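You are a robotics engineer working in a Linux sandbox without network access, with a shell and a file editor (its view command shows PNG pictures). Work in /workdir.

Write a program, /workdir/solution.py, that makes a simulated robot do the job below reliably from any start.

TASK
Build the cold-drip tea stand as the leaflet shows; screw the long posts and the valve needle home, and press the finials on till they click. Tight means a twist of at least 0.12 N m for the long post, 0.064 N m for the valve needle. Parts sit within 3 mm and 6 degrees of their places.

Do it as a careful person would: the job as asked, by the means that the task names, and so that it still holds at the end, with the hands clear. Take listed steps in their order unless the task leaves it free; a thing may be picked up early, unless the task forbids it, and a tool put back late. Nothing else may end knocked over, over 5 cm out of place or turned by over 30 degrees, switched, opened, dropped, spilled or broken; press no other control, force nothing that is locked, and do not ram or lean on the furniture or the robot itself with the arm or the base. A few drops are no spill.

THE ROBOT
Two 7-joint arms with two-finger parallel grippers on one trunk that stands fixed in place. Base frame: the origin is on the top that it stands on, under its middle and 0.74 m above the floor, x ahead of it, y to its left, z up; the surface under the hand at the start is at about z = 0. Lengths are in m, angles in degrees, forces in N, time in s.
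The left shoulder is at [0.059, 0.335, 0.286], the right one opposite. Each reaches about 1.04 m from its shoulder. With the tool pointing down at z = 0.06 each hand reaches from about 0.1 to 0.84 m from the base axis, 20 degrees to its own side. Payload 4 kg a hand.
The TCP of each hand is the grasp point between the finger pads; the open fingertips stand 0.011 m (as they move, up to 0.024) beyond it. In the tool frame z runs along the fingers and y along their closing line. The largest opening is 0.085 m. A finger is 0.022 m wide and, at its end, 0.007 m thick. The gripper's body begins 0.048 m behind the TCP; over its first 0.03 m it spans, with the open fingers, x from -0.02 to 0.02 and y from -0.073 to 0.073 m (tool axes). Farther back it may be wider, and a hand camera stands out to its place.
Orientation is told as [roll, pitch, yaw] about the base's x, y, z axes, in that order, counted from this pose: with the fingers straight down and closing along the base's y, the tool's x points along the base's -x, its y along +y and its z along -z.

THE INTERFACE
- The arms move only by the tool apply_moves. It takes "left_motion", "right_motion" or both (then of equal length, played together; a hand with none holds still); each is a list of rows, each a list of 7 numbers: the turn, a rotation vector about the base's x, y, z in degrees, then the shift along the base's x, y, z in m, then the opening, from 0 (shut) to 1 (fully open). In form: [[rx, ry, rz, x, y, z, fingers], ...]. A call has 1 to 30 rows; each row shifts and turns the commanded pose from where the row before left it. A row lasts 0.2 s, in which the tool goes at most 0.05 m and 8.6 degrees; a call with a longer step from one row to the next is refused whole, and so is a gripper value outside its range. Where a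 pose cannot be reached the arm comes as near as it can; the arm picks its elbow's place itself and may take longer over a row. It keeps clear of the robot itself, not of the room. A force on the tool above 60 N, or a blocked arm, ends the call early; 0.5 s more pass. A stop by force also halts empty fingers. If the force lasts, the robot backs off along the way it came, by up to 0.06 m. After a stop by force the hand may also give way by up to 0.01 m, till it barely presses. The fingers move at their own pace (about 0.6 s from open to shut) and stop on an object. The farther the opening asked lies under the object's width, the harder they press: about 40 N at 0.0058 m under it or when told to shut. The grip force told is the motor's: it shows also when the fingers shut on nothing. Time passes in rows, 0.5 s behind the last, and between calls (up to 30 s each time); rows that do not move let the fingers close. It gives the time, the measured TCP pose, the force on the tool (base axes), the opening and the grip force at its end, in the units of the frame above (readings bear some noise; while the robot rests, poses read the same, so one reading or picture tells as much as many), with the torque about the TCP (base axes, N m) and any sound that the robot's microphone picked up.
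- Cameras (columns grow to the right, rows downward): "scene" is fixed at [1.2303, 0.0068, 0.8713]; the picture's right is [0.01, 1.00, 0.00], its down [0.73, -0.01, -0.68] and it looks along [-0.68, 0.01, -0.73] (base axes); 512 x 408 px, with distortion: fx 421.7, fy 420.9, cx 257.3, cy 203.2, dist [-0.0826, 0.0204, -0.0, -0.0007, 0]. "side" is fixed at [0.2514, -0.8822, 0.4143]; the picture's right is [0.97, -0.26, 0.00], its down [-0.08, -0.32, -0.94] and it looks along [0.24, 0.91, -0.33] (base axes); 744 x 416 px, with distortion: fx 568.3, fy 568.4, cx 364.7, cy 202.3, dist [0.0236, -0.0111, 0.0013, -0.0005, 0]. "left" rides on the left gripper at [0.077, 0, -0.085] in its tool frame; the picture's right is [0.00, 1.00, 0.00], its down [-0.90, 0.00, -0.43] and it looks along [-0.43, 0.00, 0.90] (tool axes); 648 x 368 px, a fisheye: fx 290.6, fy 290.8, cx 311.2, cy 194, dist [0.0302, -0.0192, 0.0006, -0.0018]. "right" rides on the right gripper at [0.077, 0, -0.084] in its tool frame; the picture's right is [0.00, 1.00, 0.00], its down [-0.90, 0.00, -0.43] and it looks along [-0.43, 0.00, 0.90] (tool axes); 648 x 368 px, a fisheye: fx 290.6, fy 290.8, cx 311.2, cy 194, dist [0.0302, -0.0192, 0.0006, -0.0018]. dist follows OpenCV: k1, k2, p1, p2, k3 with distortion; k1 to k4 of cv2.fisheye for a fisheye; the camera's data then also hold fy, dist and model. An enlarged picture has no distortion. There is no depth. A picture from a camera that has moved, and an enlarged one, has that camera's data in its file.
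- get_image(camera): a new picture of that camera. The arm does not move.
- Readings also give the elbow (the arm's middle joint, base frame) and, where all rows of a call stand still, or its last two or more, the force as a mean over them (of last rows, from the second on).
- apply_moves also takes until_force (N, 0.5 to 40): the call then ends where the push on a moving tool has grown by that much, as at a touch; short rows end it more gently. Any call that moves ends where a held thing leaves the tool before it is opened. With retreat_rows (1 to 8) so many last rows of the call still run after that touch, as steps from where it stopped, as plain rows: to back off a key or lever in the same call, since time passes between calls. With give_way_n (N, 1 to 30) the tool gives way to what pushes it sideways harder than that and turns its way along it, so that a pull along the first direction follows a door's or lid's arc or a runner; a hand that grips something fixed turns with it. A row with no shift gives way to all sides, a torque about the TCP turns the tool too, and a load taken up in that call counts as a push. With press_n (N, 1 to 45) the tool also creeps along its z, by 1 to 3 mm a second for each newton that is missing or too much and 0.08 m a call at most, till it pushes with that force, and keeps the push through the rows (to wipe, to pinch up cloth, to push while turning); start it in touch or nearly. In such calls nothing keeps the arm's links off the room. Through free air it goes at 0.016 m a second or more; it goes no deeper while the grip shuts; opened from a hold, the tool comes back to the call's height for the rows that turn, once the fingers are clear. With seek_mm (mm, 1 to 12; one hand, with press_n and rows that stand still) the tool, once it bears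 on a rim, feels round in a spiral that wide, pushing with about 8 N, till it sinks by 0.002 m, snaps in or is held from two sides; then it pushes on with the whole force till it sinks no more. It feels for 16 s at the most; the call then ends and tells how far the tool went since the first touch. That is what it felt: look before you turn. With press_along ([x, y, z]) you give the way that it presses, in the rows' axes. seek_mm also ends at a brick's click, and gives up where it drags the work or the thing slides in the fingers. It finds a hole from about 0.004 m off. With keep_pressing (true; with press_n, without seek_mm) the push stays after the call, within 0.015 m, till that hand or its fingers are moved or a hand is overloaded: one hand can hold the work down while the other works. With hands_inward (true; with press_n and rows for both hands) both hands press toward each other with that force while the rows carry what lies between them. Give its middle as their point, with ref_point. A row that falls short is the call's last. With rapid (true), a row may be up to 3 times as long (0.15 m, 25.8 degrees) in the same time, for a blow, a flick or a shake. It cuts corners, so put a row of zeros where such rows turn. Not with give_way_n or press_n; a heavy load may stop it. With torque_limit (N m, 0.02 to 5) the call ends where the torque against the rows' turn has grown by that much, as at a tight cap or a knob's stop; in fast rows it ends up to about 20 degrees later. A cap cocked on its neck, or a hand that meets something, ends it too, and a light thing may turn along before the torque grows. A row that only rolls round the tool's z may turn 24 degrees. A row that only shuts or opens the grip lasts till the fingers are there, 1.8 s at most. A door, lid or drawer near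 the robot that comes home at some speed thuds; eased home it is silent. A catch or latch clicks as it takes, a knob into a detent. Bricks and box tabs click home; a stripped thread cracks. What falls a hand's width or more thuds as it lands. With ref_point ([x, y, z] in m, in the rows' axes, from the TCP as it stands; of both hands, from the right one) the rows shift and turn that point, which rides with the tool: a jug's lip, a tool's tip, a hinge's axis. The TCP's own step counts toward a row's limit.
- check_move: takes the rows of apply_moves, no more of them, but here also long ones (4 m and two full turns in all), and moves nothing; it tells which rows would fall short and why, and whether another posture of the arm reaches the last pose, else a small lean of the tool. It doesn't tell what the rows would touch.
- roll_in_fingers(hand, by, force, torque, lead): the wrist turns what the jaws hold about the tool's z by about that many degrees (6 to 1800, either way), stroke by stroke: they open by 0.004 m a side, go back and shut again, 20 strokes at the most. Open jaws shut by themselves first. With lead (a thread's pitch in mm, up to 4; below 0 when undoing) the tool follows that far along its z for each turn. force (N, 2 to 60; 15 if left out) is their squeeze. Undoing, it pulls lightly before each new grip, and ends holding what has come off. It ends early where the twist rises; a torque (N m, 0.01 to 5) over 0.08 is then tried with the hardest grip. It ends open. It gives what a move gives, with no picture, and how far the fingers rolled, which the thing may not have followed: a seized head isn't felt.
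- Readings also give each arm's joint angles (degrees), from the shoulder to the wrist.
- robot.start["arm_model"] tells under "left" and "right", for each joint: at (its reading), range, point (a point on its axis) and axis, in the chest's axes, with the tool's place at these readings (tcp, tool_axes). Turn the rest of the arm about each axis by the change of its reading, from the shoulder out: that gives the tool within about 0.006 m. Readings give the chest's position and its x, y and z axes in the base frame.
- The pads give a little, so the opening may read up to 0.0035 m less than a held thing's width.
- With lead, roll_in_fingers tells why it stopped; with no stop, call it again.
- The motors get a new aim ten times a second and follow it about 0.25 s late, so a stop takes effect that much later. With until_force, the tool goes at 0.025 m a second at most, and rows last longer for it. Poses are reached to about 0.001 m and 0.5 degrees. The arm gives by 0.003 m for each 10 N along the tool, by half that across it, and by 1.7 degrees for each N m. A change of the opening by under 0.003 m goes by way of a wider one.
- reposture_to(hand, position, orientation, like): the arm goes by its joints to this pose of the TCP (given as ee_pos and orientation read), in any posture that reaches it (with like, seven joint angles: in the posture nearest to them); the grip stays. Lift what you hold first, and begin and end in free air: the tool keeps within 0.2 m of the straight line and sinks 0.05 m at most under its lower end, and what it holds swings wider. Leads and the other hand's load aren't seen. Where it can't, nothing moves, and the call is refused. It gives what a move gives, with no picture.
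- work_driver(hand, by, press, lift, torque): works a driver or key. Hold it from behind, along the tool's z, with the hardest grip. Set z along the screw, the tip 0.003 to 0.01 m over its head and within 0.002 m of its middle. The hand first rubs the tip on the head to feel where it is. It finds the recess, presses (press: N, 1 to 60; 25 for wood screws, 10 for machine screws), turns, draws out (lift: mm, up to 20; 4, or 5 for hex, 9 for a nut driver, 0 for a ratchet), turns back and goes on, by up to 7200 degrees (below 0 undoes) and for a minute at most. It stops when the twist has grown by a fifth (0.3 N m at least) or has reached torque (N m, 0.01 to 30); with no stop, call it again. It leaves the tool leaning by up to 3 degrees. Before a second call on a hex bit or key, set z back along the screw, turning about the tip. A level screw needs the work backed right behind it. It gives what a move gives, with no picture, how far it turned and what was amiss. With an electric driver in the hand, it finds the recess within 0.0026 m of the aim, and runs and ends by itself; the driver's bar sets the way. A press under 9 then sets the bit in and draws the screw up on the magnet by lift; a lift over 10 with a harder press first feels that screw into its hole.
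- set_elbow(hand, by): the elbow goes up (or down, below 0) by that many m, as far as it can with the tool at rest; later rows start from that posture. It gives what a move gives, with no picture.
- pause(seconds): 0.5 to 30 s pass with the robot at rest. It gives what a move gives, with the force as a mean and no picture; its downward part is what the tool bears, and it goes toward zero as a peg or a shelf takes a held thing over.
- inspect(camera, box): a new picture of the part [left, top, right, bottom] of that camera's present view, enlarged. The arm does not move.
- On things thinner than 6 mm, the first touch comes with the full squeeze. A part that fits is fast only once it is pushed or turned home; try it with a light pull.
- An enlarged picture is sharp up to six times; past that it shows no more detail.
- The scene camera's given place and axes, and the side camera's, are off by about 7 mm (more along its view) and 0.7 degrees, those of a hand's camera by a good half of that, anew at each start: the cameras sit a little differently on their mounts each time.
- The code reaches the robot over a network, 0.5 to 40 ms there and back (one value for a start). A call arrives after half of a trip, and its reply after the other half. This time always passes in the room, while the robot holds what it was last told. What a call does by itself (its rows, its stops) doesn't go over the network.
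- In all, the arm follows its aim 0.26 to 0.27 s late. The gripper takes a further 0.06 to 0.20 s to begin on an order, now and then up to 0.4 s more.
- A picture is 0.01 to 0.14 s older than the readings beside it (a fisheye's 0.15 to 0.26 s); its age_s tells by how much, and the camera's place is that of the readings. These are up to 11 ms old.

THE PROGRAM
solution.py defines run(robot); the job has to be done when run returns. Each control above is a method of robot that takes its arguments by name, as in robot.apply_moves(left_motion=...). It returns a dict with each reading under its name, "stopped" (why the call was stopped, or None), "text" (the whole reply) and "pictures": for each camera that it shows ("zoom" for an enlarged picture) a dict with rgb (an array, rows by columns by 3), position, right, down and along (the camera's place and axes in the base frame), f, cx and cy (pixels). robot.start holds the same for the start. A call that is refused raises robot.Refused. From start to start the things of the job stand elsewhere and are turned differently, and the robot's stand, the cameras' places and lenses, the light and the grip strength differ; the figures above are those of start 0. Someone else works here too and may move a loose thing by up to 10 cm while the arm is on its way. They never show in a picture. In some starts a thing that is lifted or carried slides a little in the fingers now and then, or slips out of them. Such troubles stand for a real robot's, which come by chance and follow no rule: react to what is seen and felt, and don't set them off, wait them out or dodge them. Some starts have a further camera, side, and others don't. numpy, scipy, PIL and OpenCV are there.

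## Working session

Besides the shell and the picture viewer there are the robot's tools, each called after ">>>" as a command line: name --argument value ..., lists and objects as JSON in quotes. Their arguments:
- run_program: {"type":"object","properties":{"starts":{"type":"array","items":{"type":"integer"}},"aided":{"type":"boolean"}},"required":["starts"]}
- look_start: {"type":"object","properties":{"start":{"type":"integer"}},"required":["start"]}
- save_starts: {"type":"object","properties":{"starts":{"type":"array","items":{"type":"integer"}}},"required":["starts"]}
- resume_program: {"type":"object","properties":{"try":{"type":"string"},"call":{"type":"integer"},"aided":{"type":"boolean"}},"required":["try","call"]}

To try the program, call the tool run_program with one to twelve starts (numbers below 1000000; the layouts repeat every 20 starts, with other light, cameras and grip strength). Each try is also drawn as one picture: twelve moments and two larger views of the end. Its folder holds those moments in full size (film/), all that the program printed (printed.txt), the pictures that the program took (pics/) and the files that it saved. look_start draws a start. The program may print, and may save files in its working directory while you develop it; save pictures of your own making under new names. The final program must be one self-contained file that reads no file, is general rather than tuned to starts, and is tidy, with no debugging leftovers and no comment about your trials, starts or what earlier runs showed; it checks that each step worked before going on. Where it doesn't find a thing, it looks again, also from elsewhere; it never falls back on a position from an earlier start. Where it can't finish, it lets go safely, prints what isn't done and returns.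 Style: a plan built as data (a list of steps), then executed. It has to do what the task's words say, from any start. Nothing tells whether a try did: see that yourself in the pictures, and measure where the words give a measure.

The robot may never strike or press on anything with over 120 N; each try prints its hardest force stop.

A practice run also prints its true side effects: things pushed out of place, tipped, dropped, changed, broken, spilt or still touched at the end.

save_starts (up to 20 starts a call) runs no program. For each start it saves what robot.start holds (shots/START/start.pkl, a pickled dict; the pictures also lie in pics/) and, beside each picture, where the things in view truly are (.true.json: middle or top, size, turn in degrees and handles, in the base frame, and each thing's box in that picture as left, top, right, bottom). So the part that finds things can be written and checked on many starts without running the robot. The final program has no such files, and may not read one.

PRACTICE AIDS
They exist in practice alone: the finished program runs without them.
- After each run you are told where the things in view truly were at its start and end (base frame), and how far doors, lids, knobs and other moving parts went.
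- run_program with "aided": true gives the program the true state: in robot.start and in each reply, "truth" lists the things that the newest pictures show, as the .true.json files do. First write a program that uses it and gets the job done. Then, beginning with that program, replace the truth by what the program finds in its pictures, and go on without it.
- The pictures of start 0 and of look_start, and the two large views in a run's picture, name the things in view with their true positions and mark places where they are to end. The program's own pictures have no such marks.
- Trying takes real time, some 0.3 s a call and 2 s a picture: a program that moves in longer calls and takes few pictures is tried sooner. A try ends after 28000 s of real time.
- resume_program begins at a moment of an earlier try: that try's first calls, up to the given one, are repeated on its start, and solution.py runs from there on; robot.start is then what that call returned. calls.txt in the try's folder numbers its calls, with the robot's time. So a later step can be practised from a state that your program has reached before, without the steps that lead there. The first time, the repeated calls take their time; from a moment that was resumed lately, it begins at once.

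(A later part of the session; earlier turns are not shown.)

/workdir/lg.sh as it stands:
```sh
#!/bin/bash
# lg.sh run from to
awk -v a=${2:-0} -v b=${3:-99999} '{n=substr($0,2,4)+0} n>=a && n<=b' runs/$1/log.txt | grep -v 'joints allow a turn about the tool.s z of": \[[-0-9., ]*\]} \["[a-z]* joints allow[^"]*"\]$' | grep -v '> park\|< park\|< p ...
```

View /workdir/pics/s7.png

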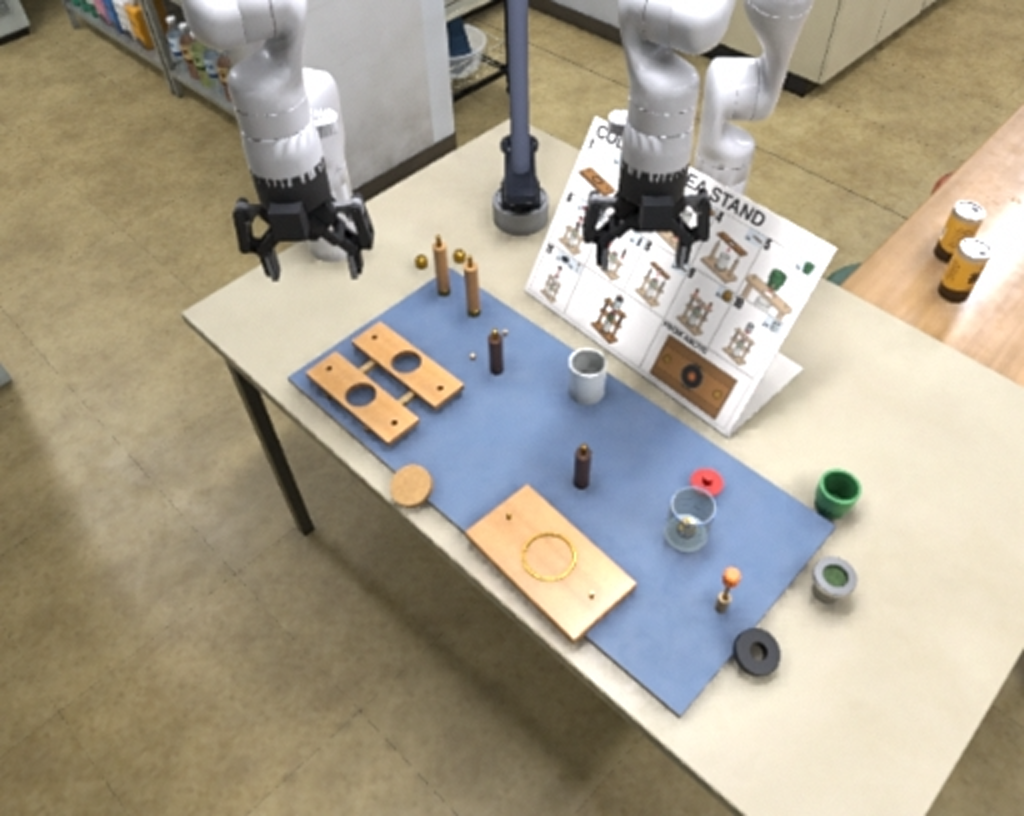

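```bash
cd /workdir; W=200 ./lg.sh 020_start168 218 272 | grep -v "fit <gen\|confirm\|choose\|> fetch\|> pick" | head -90
```

```text
[ 218 432.2] apply R n9 d[ 0. 0. 65.] -> [ 539.2 -163. 103.1] [ 0.2 0. 89.8] w57.9 g29 F[ 0.3 -0.9 -0.4] Tz0.01 
[ 218 432.2] > insert job(st0 m0 t0)
[ 220 438.9] apply R n30 d[-54.3 227.5 76.1] -> [483.9 64.7 181.7] [ 0.4 -0.1 -95.4] w57.9 g29 F[0.8 0.2 0.9] Tz-0.02 
[ 221 439.6] apply R n1 d[0. 0. 0.] -> [483.6 64.3 181.4] [ 0.3 -0.1 -95.4] w57.9 g29 F[-0.6 0.4 -0.5] Tz0.02 
[ 222 439.6] look right [489. 104. 148.] r119 dist123 f324
[ 222 439.6] fit trial q0.98 d [-0.7 0.7 0.5] rot [-0.1 -0. -0.2]
[ 222 439.6] held (1.3,0.0,18.1 z=(-0.000,0.002,-1.000) h-179.8)
[ 222 439.6] < hover right [[0.000,(489.3,103.8,126.0 h84.7)],[0.000,(489.3,103.8,126.0 h-95.3)]] 0.034 = [(489.3,103.8,126.0 h-95.3),view222]
[ 222 439.6] fit measure_stand q0.78 d [1. 0.7 0.1] rot [ 0. -0. 0.1]
[ 222 439.6] fit measure_seat q0.92 d [0. 0.1 0. ] rot [0. 0. 0.]
[ 222 439.6] fit measure_seat q0.71 d [ 0. -0.3 0. ] rot [-0. -0. 0.]
[ 222 439.6] < measure_seat job(st0 m1 t0) view222 (483.9,65.5,163.3 z=(-0.003,0.002,1.000) h-95.6) = (490.5,104.4,126.0 h84.8)
[ 223 442.1] apply R n9 d[ 4.8 39.8 -0.5] {'until_force': 4.0} -> [488.3 102.1 177.8] [ 0.3 -0.2 -94.9] w57.9 g29 F[ 1.2 -0.1 -0.8] Tz0.03 
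[ 224 443.1] apply R n2 d[ 2. 1.1 -8.7] {'until_force': 4.0} -> [492.3 101.9 169.4] [ -0.1 0.3 -95.4] w57.9 g29 F[ 0.5 0. -0.6] Tz-0.04 
[ 225 444.7] apply R n15 d[ -1.2 0.8 -29.2] {'until_force': 4.0} -> [491. 102.9 163.6] [ -0.1 0.3 -95.3] w57.9 g29 F[ 0.3 -0.6 0.5] Tz0.03 STOP  5 (right hand)
[ 226 446.2] apply R n5 d[0. 0. 0.] {'press_n': 8} -> [491.1 103. 161. ] [ -0.1 0.5 -95.2] w57.9 g28 F[-3.3 -3.8 6.2] Tz0.06 
[ 227 448.9] apply R n5 d[0. 0. 0.] {'press_n': 10, 'seek_mm': 4} -> [490.4 102.9 144.4] [ 0.4 -1.5 -95.4] w57.9 g29 F[-0.2 1.1 0.5] Tz0.00 STOP  5 (right hand): it sank and bears again, or is held fr
[ 227 448.9] extra {'the right tool went since the first touch': [-0.0007, -0.0003, -0.0165]} ['the right tool went since the first touch: [-0.0007, -0.0003, -0.0165]']
[ 227 448.9] < insert = None
[ 227 448.9] > check_fit job(st2 m0 t0)
[ 228 450.0] apply R n2 d[0. 0. 0.] -> [490.5 102.9 144.4] [ 0.4 -1.5 -95.4] w70.0 g0 F[-0.3 0.4 0.5] Tz0.05 
[ 229 452.1] apply R n8 d[ 0. 0. 61.6] -> [491.3 102.6 206.1] [ 0.4 -1.4 -95.4] w70.0 g0 F[0.4 0.1 0.2] Tz0.03 
[ 231 453.1] apply R n2 d[ -3.9 -38.2 5. ] -> [487.9 63.2 213.1] [ 0.1 0.2 -95.3] w70.0 g0 F[ 0.3 0.3 -0.2] Tz0.00 
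[ 232 453.1] look right [490. 105. 136.] r110 dist165 f410
[ 232 453.1] fit measure_stand q0.94 d [ 0.3 0. -0.1] rot [-0. -0. -0.1]
[ 232 453.1] fit measure_seat q0.92 d [-0.2 0. 0. ] rot [-0. -0. 0.]
[ 232 453.1] fit measure_seat q0.72 d [-0.1 0. -0. ] rot [-0. -0. -0.]
[ 232 453.1] < measure_seat job(st2 m0 t0) view232 (490.3,104.5,126.0 h84.8) = (490.7,104.5,126.0 h84.7)
[ 232 453.1] fit check_fit q0.92 d [ 0.2 -0.6 1. ] rot [-0.6 -0. -0.1]
[ 232 453.1] < check_fit = None
[ 232 453.1] < carry_out = True cpu1.1
[ 232 453.1] > carry_out dripper@0,102
[ 234 457.5] apply R n15 d[ -14.9 -519.5 180.9] -> [ 468.9 -453.9 392.4] [ 0. 0.2 162.7] w70.0 g0 F[0.4 0.4 0.9] Tz-0.01 
[ 236 460.4] apply L n12 d[ -80. -175.2 -267.2] -> [391.3 279.7 123.6] [ -0.1 0.1 -157.1] w72.1 g0 F[ 0.6 -0.2 0.3] Tz0.00 
[ 237 460.4] look left [392. 279. 35.] r57 dist185 f1050
[ 238 462.1] apply L n5 d[ -1.9 -0.4 -24.9] {'until_force': 4.0} -> [389.9 279.6 99.4] [ -0.1 0.1 -157.1] w72.1 g0 F[-0.3 0. -0.1] Tz0.00 
[ 239 464.2] apply L n8 d[ 0.1 -0.6 -39.8] {'until_force': 4.0} -> [389.4 278. 59.3] [ -0.1 0.1 -157.1] w72.1 g0 F[ 0.5 1.6 -0.5] Tz0.01 
[ 240 466.0] apply L n2 d[0. 0. 0.] -> [389.6 277.8 60.7] [ -0.1 0.1 -157.2] w53.9 g28 F[0.2 0.6 0.2] Tz-0.02 
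[ 241 468.2] apply L n8 d[ 0. 0. 65.] -> [389.4 278.4 124.2] [ -0.1 0.2 -157.2] w53.7 g28 F[-0.6 -0.2 -1. ] Tz0.01 
[ 241 468.2] > insert job(st0 m0 t0)
[ 243 470.8] apply L n10 d[ 63.4 -190.9 83.8] -> [451.8 88.2 205.7] [ -0.2 -0.1 -155.9] w53.7 g28 F[-0.9 0.2 -0.1] Tz0.01 
[ 244 470.8] look left [491. 105. 160.] r110 dist131 f328
[ 244 470.8] fit trial q0.90 d [0.1 0.1 1.2] rot [-0.3 0.2 -0. ]
[ 244 470.8] held (0.8,-0.5,49.4 z=(0.008,-0.006,-1.000) h179.7)
[ 244 470.8] < hover left list24 0.046 = [(490.7,104.5,112.0 h-155.3),view244]
[ 244 470.8] fit measure_stand q0.82 d [-0.9 -0.3 0.1] rot [-0. -0. -0.1]
[ 244 470.8] fit measure_seat q0.77 d [-0.1 0. 0. ] rot [-0. 0. -0.]
[ 244 470.8] < measure_seat job(st0 m1 t0) view244 (452.2,89.1,156.3 z=(0.008,0.006,1.000) h-155.6) = (489.9,103.7,112.0 h84.5)
[ 245 473.1] apply L n8 d[35.6 14.8 -1.2] {'until_force': 4.0} -> [488.5 103. 207. ] [ -0.3 0.3 -155.9] w53.7 g28 F[-0.5 0. -0.7] Tz-0.04 
[ 246 474.4] apply L n4 d[ 0.6 -0.6 -16.6] {'until_force': 4.0} -> [490.4 102.7 190.1] [ -0.3 0.3 -155.9] w53.7 g28 F[-0.3 0.1 -0.9] Tz-0.04 
[ 247 478.5] apply L n17 d[ -0.8 -0.2 -32.8] {'until_force': 4.0} -> [490.3 102.3 162.6] [ -0.3 0.3 -155.9] w53.7 g28 F[-0.5 -0.5 -0.3] Tz-0.02 STOP  17 (left hand)
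[ 247 478.5] < insert = None
[ 247 478.5] > check_fit job(st2 m0 t0)
[ 248 479.4] apply L n2 d[ 1.1 -0.1 -0.2] -> [490.8 101.4 162.6] [ -0.3 0.3 -155.9] w66.4 g0 F[ 0.1 -0.8 0.9] Tz0.02 
[ 249 481.6] apply L n8 d[ 0. 0. 69.4] -> [490.6 101.6 232.2] [ -0.3 0.3 -155.9] w66.4 g0 F[-0.8 0.7 -0.3] Tz0.01 
[ 251 482.7] apply L n3 d[-37.5 -13.5 5. ] -> [452.4 90.2 237.8] [ 0. 0. -155.9] w66.4 g0 F[0.7 0. 0.8] Tz0.00 
[ 252 482.7] look left [490. 104. 162.] r110 dist161 f406
[ 252 482.7] fit measure_stand q0.79 d [ 0.1 -0.3 -0. ] rot [0. 0. 0.1]
[ 252 482.7] fit measure_seat q0.73 d [ 0.1 -0. -0. ] rot [-0. 0. 0.]
[ 252 482.7] < measure_seat job(st2 m0 t0) view252 (489.8,104.2,112.0 h84.5) = (490.2,103.3,112.0 h84.6)
[ 252 482.7] fit check_fit q0.94 d [ 0.5 -0.5 0.9] rot [-0.4 1.2 0. ]
[ 252 482.7] < check_fit = None
[ 252 482.7] < carry_out = True cpu1.4
[ 252 482.7] > carry_out strainer@0,116
[ 254 486.5] apply L n12 d[ 14.7 351. -102.4] -> [466.5 437.3 131.2] [ 0. -0.1 -159.9] w70.3 g0 F[ 0.2 0.4 -0.3] Tz0.00 
[ 255 486.5] look left [468. 439. 32.] r54 dist194 f1147
[ 256 488.3] apply L n6 d[ -2.6 -1.8 -25. ] {'until_force': 4.0} -> [464.8 437.1 109.7] [ 0. -0.1 -159.9] w70.3 g0 F[-0.9 -0.1 -0.2] Tz0.00 
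[ 257 490.7] apply L n9 d[ 0.4 -0. -40.1] {'until_force': 4.0} -> [465.5 438. 68.5] [ 0. -0.1 -159.9] w70.3 g0 F[0.1 0.2 0. ] Tz0.01 
[ 258 492.5] apply L n2 d[0. 0. 0.] -> [465.5 437.8 68.6] [ 0. -0.1 -159.9] w51.9 g28 F[0.8 0.6 0.5] Tz-0.02 
[ 259 494.6] apply L n8 d[ 0. 0. 65.] -> [466.3 436.5 132.2] [ 0. -0.1 -159.9] w51.9 g29 F[ 0. -0.5 -1.2] Tz0.01 
[ 259 494.6] > insert job(st0 m0 t0)
[ 261 498.7] apply L n17 d[ -11.7 -349.6 100. ] -> [450.1 89. 233.3] [ -0.4 -0.2 -155.5] w51.9 g29 F[-0.7 -0.2 0.9] Tz0.00 
[ 262 498.7] look left [490. 104. 173.] r110 dist144 f363
[ 262 498.7] fit trial q0.91 d [ 0.2 -0.9 0.2] rot [-0.5 0. 0. ]
[ 262 498.7] held (-0.4,-0.5,58.4 z=(0.002,-0.007,-1.000) h180.0)
[ 262 498.7] < hover left list24 0.050 = [(489.9,104.0,126.0 h-155.4),view262]
[ 262 498.7] fit measure_stand q0.73 d [ 0.5 -0.1 0.1] rot [-0. -0. -0.]
[ 262 498.7] fit measure_seat q0.83 d [0.3 0.1 0. ] rot [-0. 0. 0.]
[ 262 498.7] < measure_seat job(st0 m1 t0) view262 (449.2,89.6,174.9 z=(0.005,0.002,1.000) h-155.5) = (491.4,102.9,126.0 h84.6)
[ 263 501.2] apply L n9 d[38.3 14.7 -0.2] {'until_force': 4.0} -> [491. 102. 232.9] [ -0.5 0.2 -155.5] w51.9 g28 F[ 0.5 0.3 -0.6] Tz0.02 
[ 264 502.2] apply L n2 d[ 1. 0.2 -7.5] {'until_force': 4.0} -> [492.7 101.7 225.3] [ -0.5 0.2 -155.5] w51.9 g29 F[-0.4 -0.4 -0.5] Tz0.00 
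[ 265 507.5] apply L n23 d[ -0.4 0.3 -44.9] {'until_force': 4.0} -> [493.1 102. 184.7] [ -0.5 0.2 -155.5] w51.9 g28 F[ 0.2 -0.7 0.3] Tz0.03 STOP  23 (left hand)
[ 265 507.5] < insert = None
[ 265 507.5] > check_fit job(st2 m0 t0)
[ 266 508.4] apply L n2 d[ 1. -0.1 -0. ] -> [493.8 102.3 184.4] [ -0.5 0.2 -155.5] w64.2 g0 F[ 0.3 -0.4 -0.7] Tz0.06 
[ 267 510.4] apply L n7 d[ 0. 0. 56.3] -> [493.7 103.6 239.9] [ -0.4 0.3 -155.5] w64.2 g0 F[ 0.3 -0.5 -0.7] Tz0.04 
[ 269 511.5] apply L n3 d[-39.8 -15. 5. ] -> [454.4 87.7 244.2] [ 0.2 -0.2 -155.6] w64.2 g0 F[-0.6 -1.6 0.4] Tz0.02 
[ 270 511.5] look left [490. 104. 171.] r110 dist158 f400
[ 270 511.5] fit measure_stand q0.83 d [-0.6 0.4 -0.1] rot [0. 0. 0.1]
[ 270 511.5] fit measure_seat q0.50 d [ 0.1 0. -0. ] rot [-0. 0. 0.]
```

```bash
cd /workdir; cat dev/t37.py; W=200 ./lg.sh 020_start160 370 400 | grep -v "fit <gen\|confirm\|choose\|> fetch\|> pick" | head -60;
```

```text
import sys,re,numpy as np
np.set_printoptions(precision=1,suppress=True)
run,hand,a,b=sys.argv[1],sys.argv[2],int(sys.argv[3]),int(sys.argv[4]); cmd=None
for l in open(f'/workdir/runs/{run}/log.txt'):
    m=re.match(r'\[ *(\d+) +[\d.]+\] +(apply|repos) (\w) n(\d+) d\[(.*?)\] (.*?)-> \[(.*?)\] \[(.*?)\]',l)
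    if not m or m[3]!=hand: continue
    d=np.array(m[5].split(),float); p=np.array(m[7].split(),float); k=int(m[1])
    cmd=p if cmd is None else cmd+d
    if a<=k<=b: print(k,f'n{m[4]:2}',f'|d|{np.linalg.norm(d):4.0f}','G' if 'until' in l else 'P' if 'press' in l else ' ','e',p-cmd,'at',p.round(),'yaw',m[8].split()[2],l[l.index('STOP'):].strip()[:200] if 'STOP' in l else '')
    if 'STOP' in l or 'press_n' in l or m[2]=='repos': cmd=p
[ 370 679.1] apply L n5 d[ -0.3 0.1 -24.9] {'until_force': 4.0} -> [ 369.9 -179.9 78.6] [ 0.2 0. -135.6] w76.1 g0 F[-0.1 0. 0.6] Tz0.00 
[ 371 681.4] apply L n9 d[ 0.7 -0.1 -40.7] {'until_force': 4.0} -> [ 371.1 -179.8 37.4] [ 0.2 0. -135.6] w76.1 g0 F[0.2 0. 0.3] Tz0.00 
[ 372 682.8] apply L n2 d[0. 0. 0.] -> [ 371.2 -179.9 37.9] [ 0.2 0.1 -135.6] w58.2 g36 F[ 0.2 -0.5 0.7] Tz0.03 
[ 373 685.1] apply L n9 d[ 0. 0. 65.] -> [ 371. -178.2 101.5] [ 0.2 0.1 -135.6] w58.2 g37 F[-0.3 -0.5 -0.9] Tz-0.01 
[ 373 685.1] > insert job(st0 m0 t0)
[ 375 689.1] apply L n16 d[ 89.3 204.1 153.4] -> [459.9 25.1 258.7] [ 0.6 0.2 -137.1] w58.2 g37 F[-1. 0.6 -0.6] Tz-0.01 
[ 376 689.1] look left [490. 51. 227.] r119 dist126 f324
[ 376 689.1] fit trial q0.92 d [-0.2 0.7 0.6] rot [-0. 0. -0.1]
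[ 376 689.1] held (0.1,0.2,17.1 z=(0.003,0.003,-1.000) h179.9)
[ 376 689.1] < hover left [[0.000,(489.5,51.1,206.0 h43.0)],[0.000,(489.5,51.1,206.0 h-137.0)]] 0.032 = [(489.5,51.1,206.0 h-137.0),view376]
[ 376 689.1] fit measure_stand q0.80 d [-0.2 -0.1 0.1] rot [-0. 0. -0.]
[ 376 689.1] fit measure_seat q0.97 d [0.1 0.1 0. ] rot [0. 0. 0.]
[ 376 689.1] fit measure_seat q0.78 d [-0.2 -0.2 0. ] rot [ 0. -0. 0.]
[ 376 689.1] < measure_seat job(st0 m1 t0) view376 (460.3,24.9,241.6 z=(-0.005,0.005,1.000) h-137.0) = (489.2,50.2,206.0 h43.0)
[ 377 691.5] apply L n8 d[28.6 26.2 -0.7] {'until_force': 4.0} -> [489.7 51.1 255.6] [ 0.6 0.2 -137.1] w58.2 g37 F[-0.1 0. -0.3] Tz-0.01 
[ 378 692.6] apply L n3 d[ -0.8 -0.8 -10.5] {'until_force': 4.0} -> [488. 49.5 245.1] [ -0.1 0.1 -137. ] w58.2 g37 F[-0.1 -0.2 -0.5] Tz0.00 
[ 379 695.1] apply L n13 d[ 0.5 0.5 -26. ] {'until_force': 4.0} -> [489.1 49.4 230.7] [ -0.1 0.1 -137. ] w58.2 g37 F[-0.4 0.8 0.1] Tz0.04 STOP  10 (left hand)
[ 380 696.7] apply L n5 d[0. 0. 0.] {'press_n': 8} -> [489.3 49.3 230.6] [ -0.1 0.1 -137. ] w58.2 g37 F[-2. 0.7 7.7] Tz0.00 
[ 381 713.4] apply L n5 d[0. 0. 0.] {'press_n': 10, 'seek_mm': 4} -> [489.1 49.3 230.8] [ 0.4 0.3 -137.9] w58.2 g37 F[-0.2 0.2 8.3] Tz0.16 
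[ 381 713.4] extra {'the left tool went since the first touch': [-0.0002, 0.0, 0.0002]} ['the left tool went since the first touch: [-0.0002, 0.0, 0.0002]']
[ 382 714.7] apply L n4 d[ 0. 0. 27.2] -> [488.1 48.5 251.9] [ -0.2 0.1 -137.3] w58.2 g37 F[-0.2 -0.7 -1. ] Tz-0.03 
[ 382 714.7] < insert TROUBLE it does not go in
[ 382 714.7] SAY shelf: it does not go in
[ 382 714.7] > insert job(st1 m1 t0)
[ 384 715.7] apply L n2 d[-28.9 -26.2 0. ] -> [459.4 23.5 252.3] [ -0.2 0.1 -137.3] w58.2 g36 F[-0.1 0.3 -1.5] Tz0.03 
[ 385 715.7] look left [489. 51. 227.] r119 dist119 f324
[ 385 715.7] fit trial q0.40 d [-0.5 0.3 -0.4] rot [ 0.1 -0.1 -0.1]
[ 385 715.7] fit trial q0.96 d [ 0. -0.2 -0.4] rot [-0.1 -0. -0.3]
[ 385 715.7] fit trial q0.96 d [-0.5 0.5 0.3] rot [-0.1 0. -0.3]
[ 385 715.7] held (-0.0,0.1,23.6 z=(0.004,0.002,-1.000) h-179.8)
[ 387 716.8] apply L n2 d[ 0.3 -0.2 6.4] -> [460.1 24. 259.8] [ -0.2 0.1 -137.3] w58.2 g36 F[ 0.3 0.6 -0.5] Tz0.00 
[ 388 716.8] look left [489. 51. 227.] r119 dist127 f324
[ 388 716.8] fit trial q0.97 d [ 0. 0.1 -0.1] rot [-0. -0.1 -0. ]
[ 388 716.8] held (0.1,0.0,23.6 z=(0.003,0.001,-1.000) h-179.7)
[ 388 716.8] < hover left [[0.000,(489.3,51.0,206.0 h43.0)],[0.000,(489.3,51.0,206.0 h-137.0)]] 0.032 = [(489.3,51.0,206.0 h-137.0),view388]
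[ 388 716.8] fit measure_stand q0.80 d [-1.1 -0.2 0. ] rot [0. 0. 0.]
[ 388 716.8] fit measure_seat q0.98 d [ 0. -0. -0.] rot [ 0. 0. -0.]
[ 388 716.8] fit measure_seat q0.76 d [-0.1 0. -0. ] rot [ 0. -0. -0.]
[ 388 716.8] < measure_seat job(st1 m2 t0) view388 (460.1,24.1,236.2 z=(0.004,-0.002,1.000) h-137.6) = (488.1,50.1,206.0 h43.0)
[ 389 719.2] apply L n8 d[27.9 26.4 0.1] {'until_force': 4.0} -> [487.9 50.5 259.3] [ -0.2 0.1 -137.3] w58.2 g37 F[-0.3 -0.7 -0.2] Tz0.02 
[ 390 720.2] apply L n2 d[ 0.1 -0.5 -7.7] {'until_force': 4.0} -> [488. 49.7 251.6] [ -0.2 0.1 -136.2] w58.2 g37 F[ 0. 0.2 -0.7] Tz0.00 
[ 391 723.4] apply L n13 d[ -0. 0.2 -26. ] {'until_force': 4.0} -> [488.3 49.7 230.5] [ -0.2 0.1 -136.3] w58.2 g36 F[ 0.1 -0.2 1. ] Tz-0.03 STOP  13 (left hand)
[ 391 723.4] < insert = None
[ 391 723.4] > check_fit job(st2 m0 t0)
[ 392 724.8] apply L n2 d[ 0.3 -0.3 0.1] -> [488.3 49.6 230.5] [ -0.2 0.1 -136.3] w71.1 g0 F[0.3 0.2 0.4] Tz-0.01 
[ 393 726.8] apply L n7 d[ 0. 0. 55.5] -> [487.3 50.4 288.1] [ -0.2 0.1 -136.3] w71.1 g0 F[ 1. -0.4 0.2] Tz0.02 
[ 395 727.8] apply L n2 d[-28.9 -26.4 5. ] -> [458.2 22.9 291.2] [ -0.1 0. -136. ] w71.1 g0 F[-0.2 -0.5 0.3] Tz0.01 
[ 396 727.8] look left [488. 51. 216.] r110 dist167 f405
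[ 396 727.8] fit measure_stand q0.81 d [-0. -0.1 -0. ] rot [ 0. -0. 0.]
[ 396 727.8] fit measure_seat q0.98 d [-0. -0. -0.] rot [ 0. -0. -0.]
[ 396 727.8] fit measure_seat q0.62 d [ 0. 0. -0.] rot [-0. 0. -0.]
[ 396 727.8] < measure_seat job(st2 m0 t0) view396 (488.3,50.9,206.0 h43.0) = (488.1,50.0,206.0 h43.0)
[ 396 727.8] fit check_fit q0.99 d [ 0.3 -0.2 0.8] rot [-0.1 0.4 0.2]
[ 396 727.8] < check_fit = None
[ 396 727.8] < carry_out = True cpu1.8
[ 396 727.8] > carry_out finial@75,206
[ 396 727.8] > study finial(130.9,-158.4,-0.0 h0.1)s0.71
[ 398 742.9] apply L n30 d[-250.7 -170.4 -95.7] -> [ 206.6 -149.8 197.2] [ 0.1 -0.1 -14.6] w71.1 g0 F[-0.9 -0.4 0.9] Tz0.01 
[ 399 746.0] apply L n13 d[-75.2 -51.1 -70.4] -> [ 132.6 -199.3 126.1] [ -0.1 0.1 -86.2] w71.1 g0 F[-0.5 -0.5 -1. ] Tz0.00 
[ 400 746.0] look left [ 131. -158. 10.] r54 dist207 f1116
```

```bash
cd /workdir; W=200 ./lg.sh 020_start178 252 277 | grep -v "fit <gen\|confirm\|choose\|> fetch\|> pick" | head -60; grep -c seek_mm runs/020*/log.txt
```

```text
[ 252 475.9] apply L n9 d[ 0.1 0.4 -40.4] {'until_force': 4.0} -> [ 381.6 -179.6 38. ] [ -0.1 0. -134.1] w76.2 g0 F[-0.1 0.1 0.5] Tz0.00 
[ 253 477.8] apply L n2 d[0. 0. 0.] -> [ 381.4 -179.6 38.4] [ 0. 0. -134.1] w57.9 g41 F[ 0.1 0.3 -0.2] Tz-0.02 
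[ 254 480.1] apply L n9 d[ 0. 0. 65.] -> [ 380.7 -180.9 102.3] [ 0. 0. -134.1] w57.9 g41 F[-0.1 0.3 -0.2] Tz0.00 
[ 254 480.1] > insert job(st0 m0 t0)
[ 256 483.8] apply L n15 d[ 58.3 199.8 75.9] -> [438.8 20.1 177.9] [ -0.1 0. -132.9] w57.9 g40 F[ 0.1 0.8 -0.1] Tz-0.02 
[ 257 483.8] look left [466. 50. 148.] r119 dist119 f324
[ 257 483.8] fit trial q0.98 d [-0.2 -0.5 0.6] rot [-0.1 0. -0.1]
[ 257 483.8] held (-0.6,0.7,17.7 z=(0.002,-0.001,-1.000) h179.7)
[ 257 483.8] < hover left [[0.000,(466.2,50.0,126.0 h47.8)],[0.000,(466.2,50.0,126.0 h-132.2)]] 0.034 = [(466.2,50.0,126.0 h-132.2),view257]
[ 257 483.8] fit measure_stand q0.89 d [-0. 0.5 -0. ] rot [-0. 0. 0.]
[ 257 483.8] fit measure_seat q0.94 d [0.1 0.1 0. ] rot [0. 0. 0.]
[ 257 483.8] fit measure_seat q0.84 d [-0.1 -0. 0. ] rot [ 0. -0. -0.]
[ 257 483.8] < measure_seat job(st0 m1 t0) view257 (438.9,19.2,160.2 z=(0.001,0.001,1.000) h-132.6) = (466.1,50.3,126.0 h47.8)
[ 258 486.4] apply L n9 d[26.7 30.6 -0.6] {'until_force': 4.0} -> [465.2 52.3 177.3] [ -0.1 0. -132.8] w57.9 g41 F[ 0.6 0.1 -0.7] Tz-0.04 
[ 259 487.3] apply L n2 d[ 0.8 -1.1 -8.6] {'until_force': 4.0} -> [466.6 50.3 167.7] [ -0.1 0. -132.3] w57.9 g41 F[-0.4 0.4 -1.4] Tz0.03 
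[ 260 490.4] apply L n15 d[ -0.4 0.5 -28.4] {'until_force': 4.0} -> [466.3 49.6 150.1] [ 0. -0.1 -132.4] w57.9 g41 F[-0.4 0.8 1.2] Tz-0.05 STOP  13 (left hand)
[ 261 491.9] apply L n5 d[0. 0. 0.] {'press_n': 8} -> [466.4 49.6 150.1] [ 0. -0.1 -132.4] w57.9 g41 F[-2.4 1.6 8. ] Tz-0.07 
[ 262 499.4] apply L n5 d[0. 0. 0.] {'press_n': 10, 'seek_mm': 4} -> [465. 50.4 150.1] [ 1.2 0.5 -131.9] w57.9 g41 F[ 0.6 -0.8 -0.4] Tz-0.13 STOP  5 (left hand): it sank and bears again, or is held fr
[ 262 499.4] extra {'the left tool went since the first touch': [-0.0014, 0.0009, 0.0001]} ['the left tool went since the first touch: [-0.0014, 0.0009, 0.0001]']
[ 263 500.9] apply L n4 d[ 0. 0. 27.6] -> [464.4 51. 178. ] [ 1.1 0.5 -131.7] w57.9 g40 F[-0.2 0.2 -0.4] Tz-0.05 
[ 263 500.9] < insert TROUBLE it does not go in
[ 263 500.9] SAY shelf: it does not go in
[ 263 500.9] > insert job(st1 m1 t0)
[ 265 501.9] apply L n2 d[-26. -28.5 0. ] -> [436.7 23.5 177.1] [ 0. 0.2 -132.2] w57.9 g41 F[ 0.3 0. -0.4] Tz-0.03 
[ 266 501.9] look left [466. 50. 148.] r119 dist119 f324
[ 266 501.9] fit trial q0.41 d [-0.1 -0.2 -0.2] rot [-0.4 0.3 -0.1]
[ 266 501.9] fit trial q0.96 d [-0.8 0.7 0.1] rot [-0.3 0.3 -0.2]
[ 266 501.9] fit trial q0.97 d [-0.6 0.6 -0.6] rot [-0.3 0.2 -0.2]
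[ 266 501.9] held (-0.6,0.7,22.8 z=(0.008,-0.003,-1.000) h179.9)
[ 268 503.1] apply L n2 d[ 0. -0.2 5.1] -> [438.3 22.7 181.2] [ -0.3 0.5 -132.2] w57.9 g41 F[ 0. 0.1 -0.4] Tz-0.02 
[ 269 503.1] look left [466. 50. 148.] r119 dist123 f324
[ 269 503.1] fit trial q0.97 d [ 0.5 -0.4 -0.2] rot [ 0. 0. -0.1]
[ 269 503.1] held (-0.5,0.5,22.9 z=(0.008,-0.002,-1.000) h180.0)
[ 269 503.1] < hover left [[0.000,(466.2,50.5,126.0 h47.8)],[0.000,(466.2,50.5,126.0 h-132.2)]] 0.034 = [(466.2,50.5,126.0 h-132.2),view269]
[ 269 503.1] fit measure_stand q0.89 d [ 0.3 -0.2 0.1] rot [-0. 0. 0.1]
[ 269 503.1] fit measure_seat q0.96 d [0.1 0.2 0. ] rot [-0. -0. 0.]
[ 269 503.1] fit measure_seat q0.89 d [-0.1 -0.1 0. ] rot [0. 0. 0.]
[ 269 503.1] < measure_seat job(st1 m2 t0) view269 (438.4,22.2,158.3 z=(0.002,-0.002,1.000) h-132.2) = (466.4,50.1,126.0 h47.9)
[ 270 505.5] apply L n8 d[27.2 29. 0.2] {'until_force': 4.0} -> [466.2 50.3 183.2] [ -0.3 0.5 -132.2] w57.9 g41 F[-0.3 -0.3 -0.2] Tz0.01 
[ 271 506.4] apply L n2 d[ 0.1 0.3 -9.3] {'until_force': 4.0} -> [466.2 52.2 172.4] [ -0.3 0.5 -132.2] w57.9 g41 F[ 0.5 -0.5 -1.4] Tz0.00 
[ 272 510.0] apply L n15 d[ 0.1 -1. -28.1] {'until_force': 4.0} -> [466.1 50.3 149.9] [ -0.3 0.5 -132.2] w57.9 g41 F[-0.1 1. 0.9] Tz-0.03 STOP  15 (left hand)
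[ 272 510.0] < insert = None
[ 272 510.0] > check_fit job(st2 m0 t0)
[ 273 510.9] apply L n2 d[-0.2 -0.5 0.1] -> [466.3 49.9 149.3] [ -0.3 0.5 -131.9] w69.9 g0 F[ 0.5 -0.1 0. ] Tz0.02 
[ 274 512.9] apply L n7 d[ 0. 0. 56.7] -> [465.9 48.9 206.6] [ -0.3 0.5 -131.9] w69.9 g0 F[ 0.4 -0.1 0. ] Tz0.03 
[ 276 513.9] apply L n2 d[-26.5 -29.4 5. ] -> [439.5 18.8 214.3] [ 0. 0.2 -131.8] w69.9 g0 F[-0.5 1.4 0.6] Tz-0.04 
[ 277 513.9] look left [466. 50. 136.] r110 dist166 f412
[ 277 513.9] fit measure_stand q0.99 d [-0.7 -0.3 -0.1] rot [ 0. 0. -0.1]
[ 277 513.9] fit measure_seat q0.98 d [-0. -0. -0.] rot [ 0. 0. -0.]
[ 277 513.9] fit measure_seat q0.85 d [ 0.1 -0.2 0. ] rot [0. 0. 0.]
[ 277 513.9] < measure_seat job(st2 m0 t0) view277 (466.5,50.2,126.0 h47.9) = (465.8,49.6,126.0 h47.8)
[ 277 513.9] fit check_fit q1.00 d [ 0.1 -0.4 0.8] rot [-0.3 0.2 0.2]
[ 277 513.9] < check_fit = None
[ 277 513.9] < carry_out = True cpu1.5
[ 277 513.9] > carry_out dripper@0,102
runs/020_start160/log.txt:2
runs/020_start162/log.txt:1
runs/020_start163/log.txt:2
runs/020_start166/log.txt:2
runs/020_start168/log.txt:1
runs/020_start172/log.txt:0
runs/020_start174/log.txt:0
runs/020_start176/log.txt:1
runs/020_start177/log.txt:0
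runs/020_start178/log.txt:1
```

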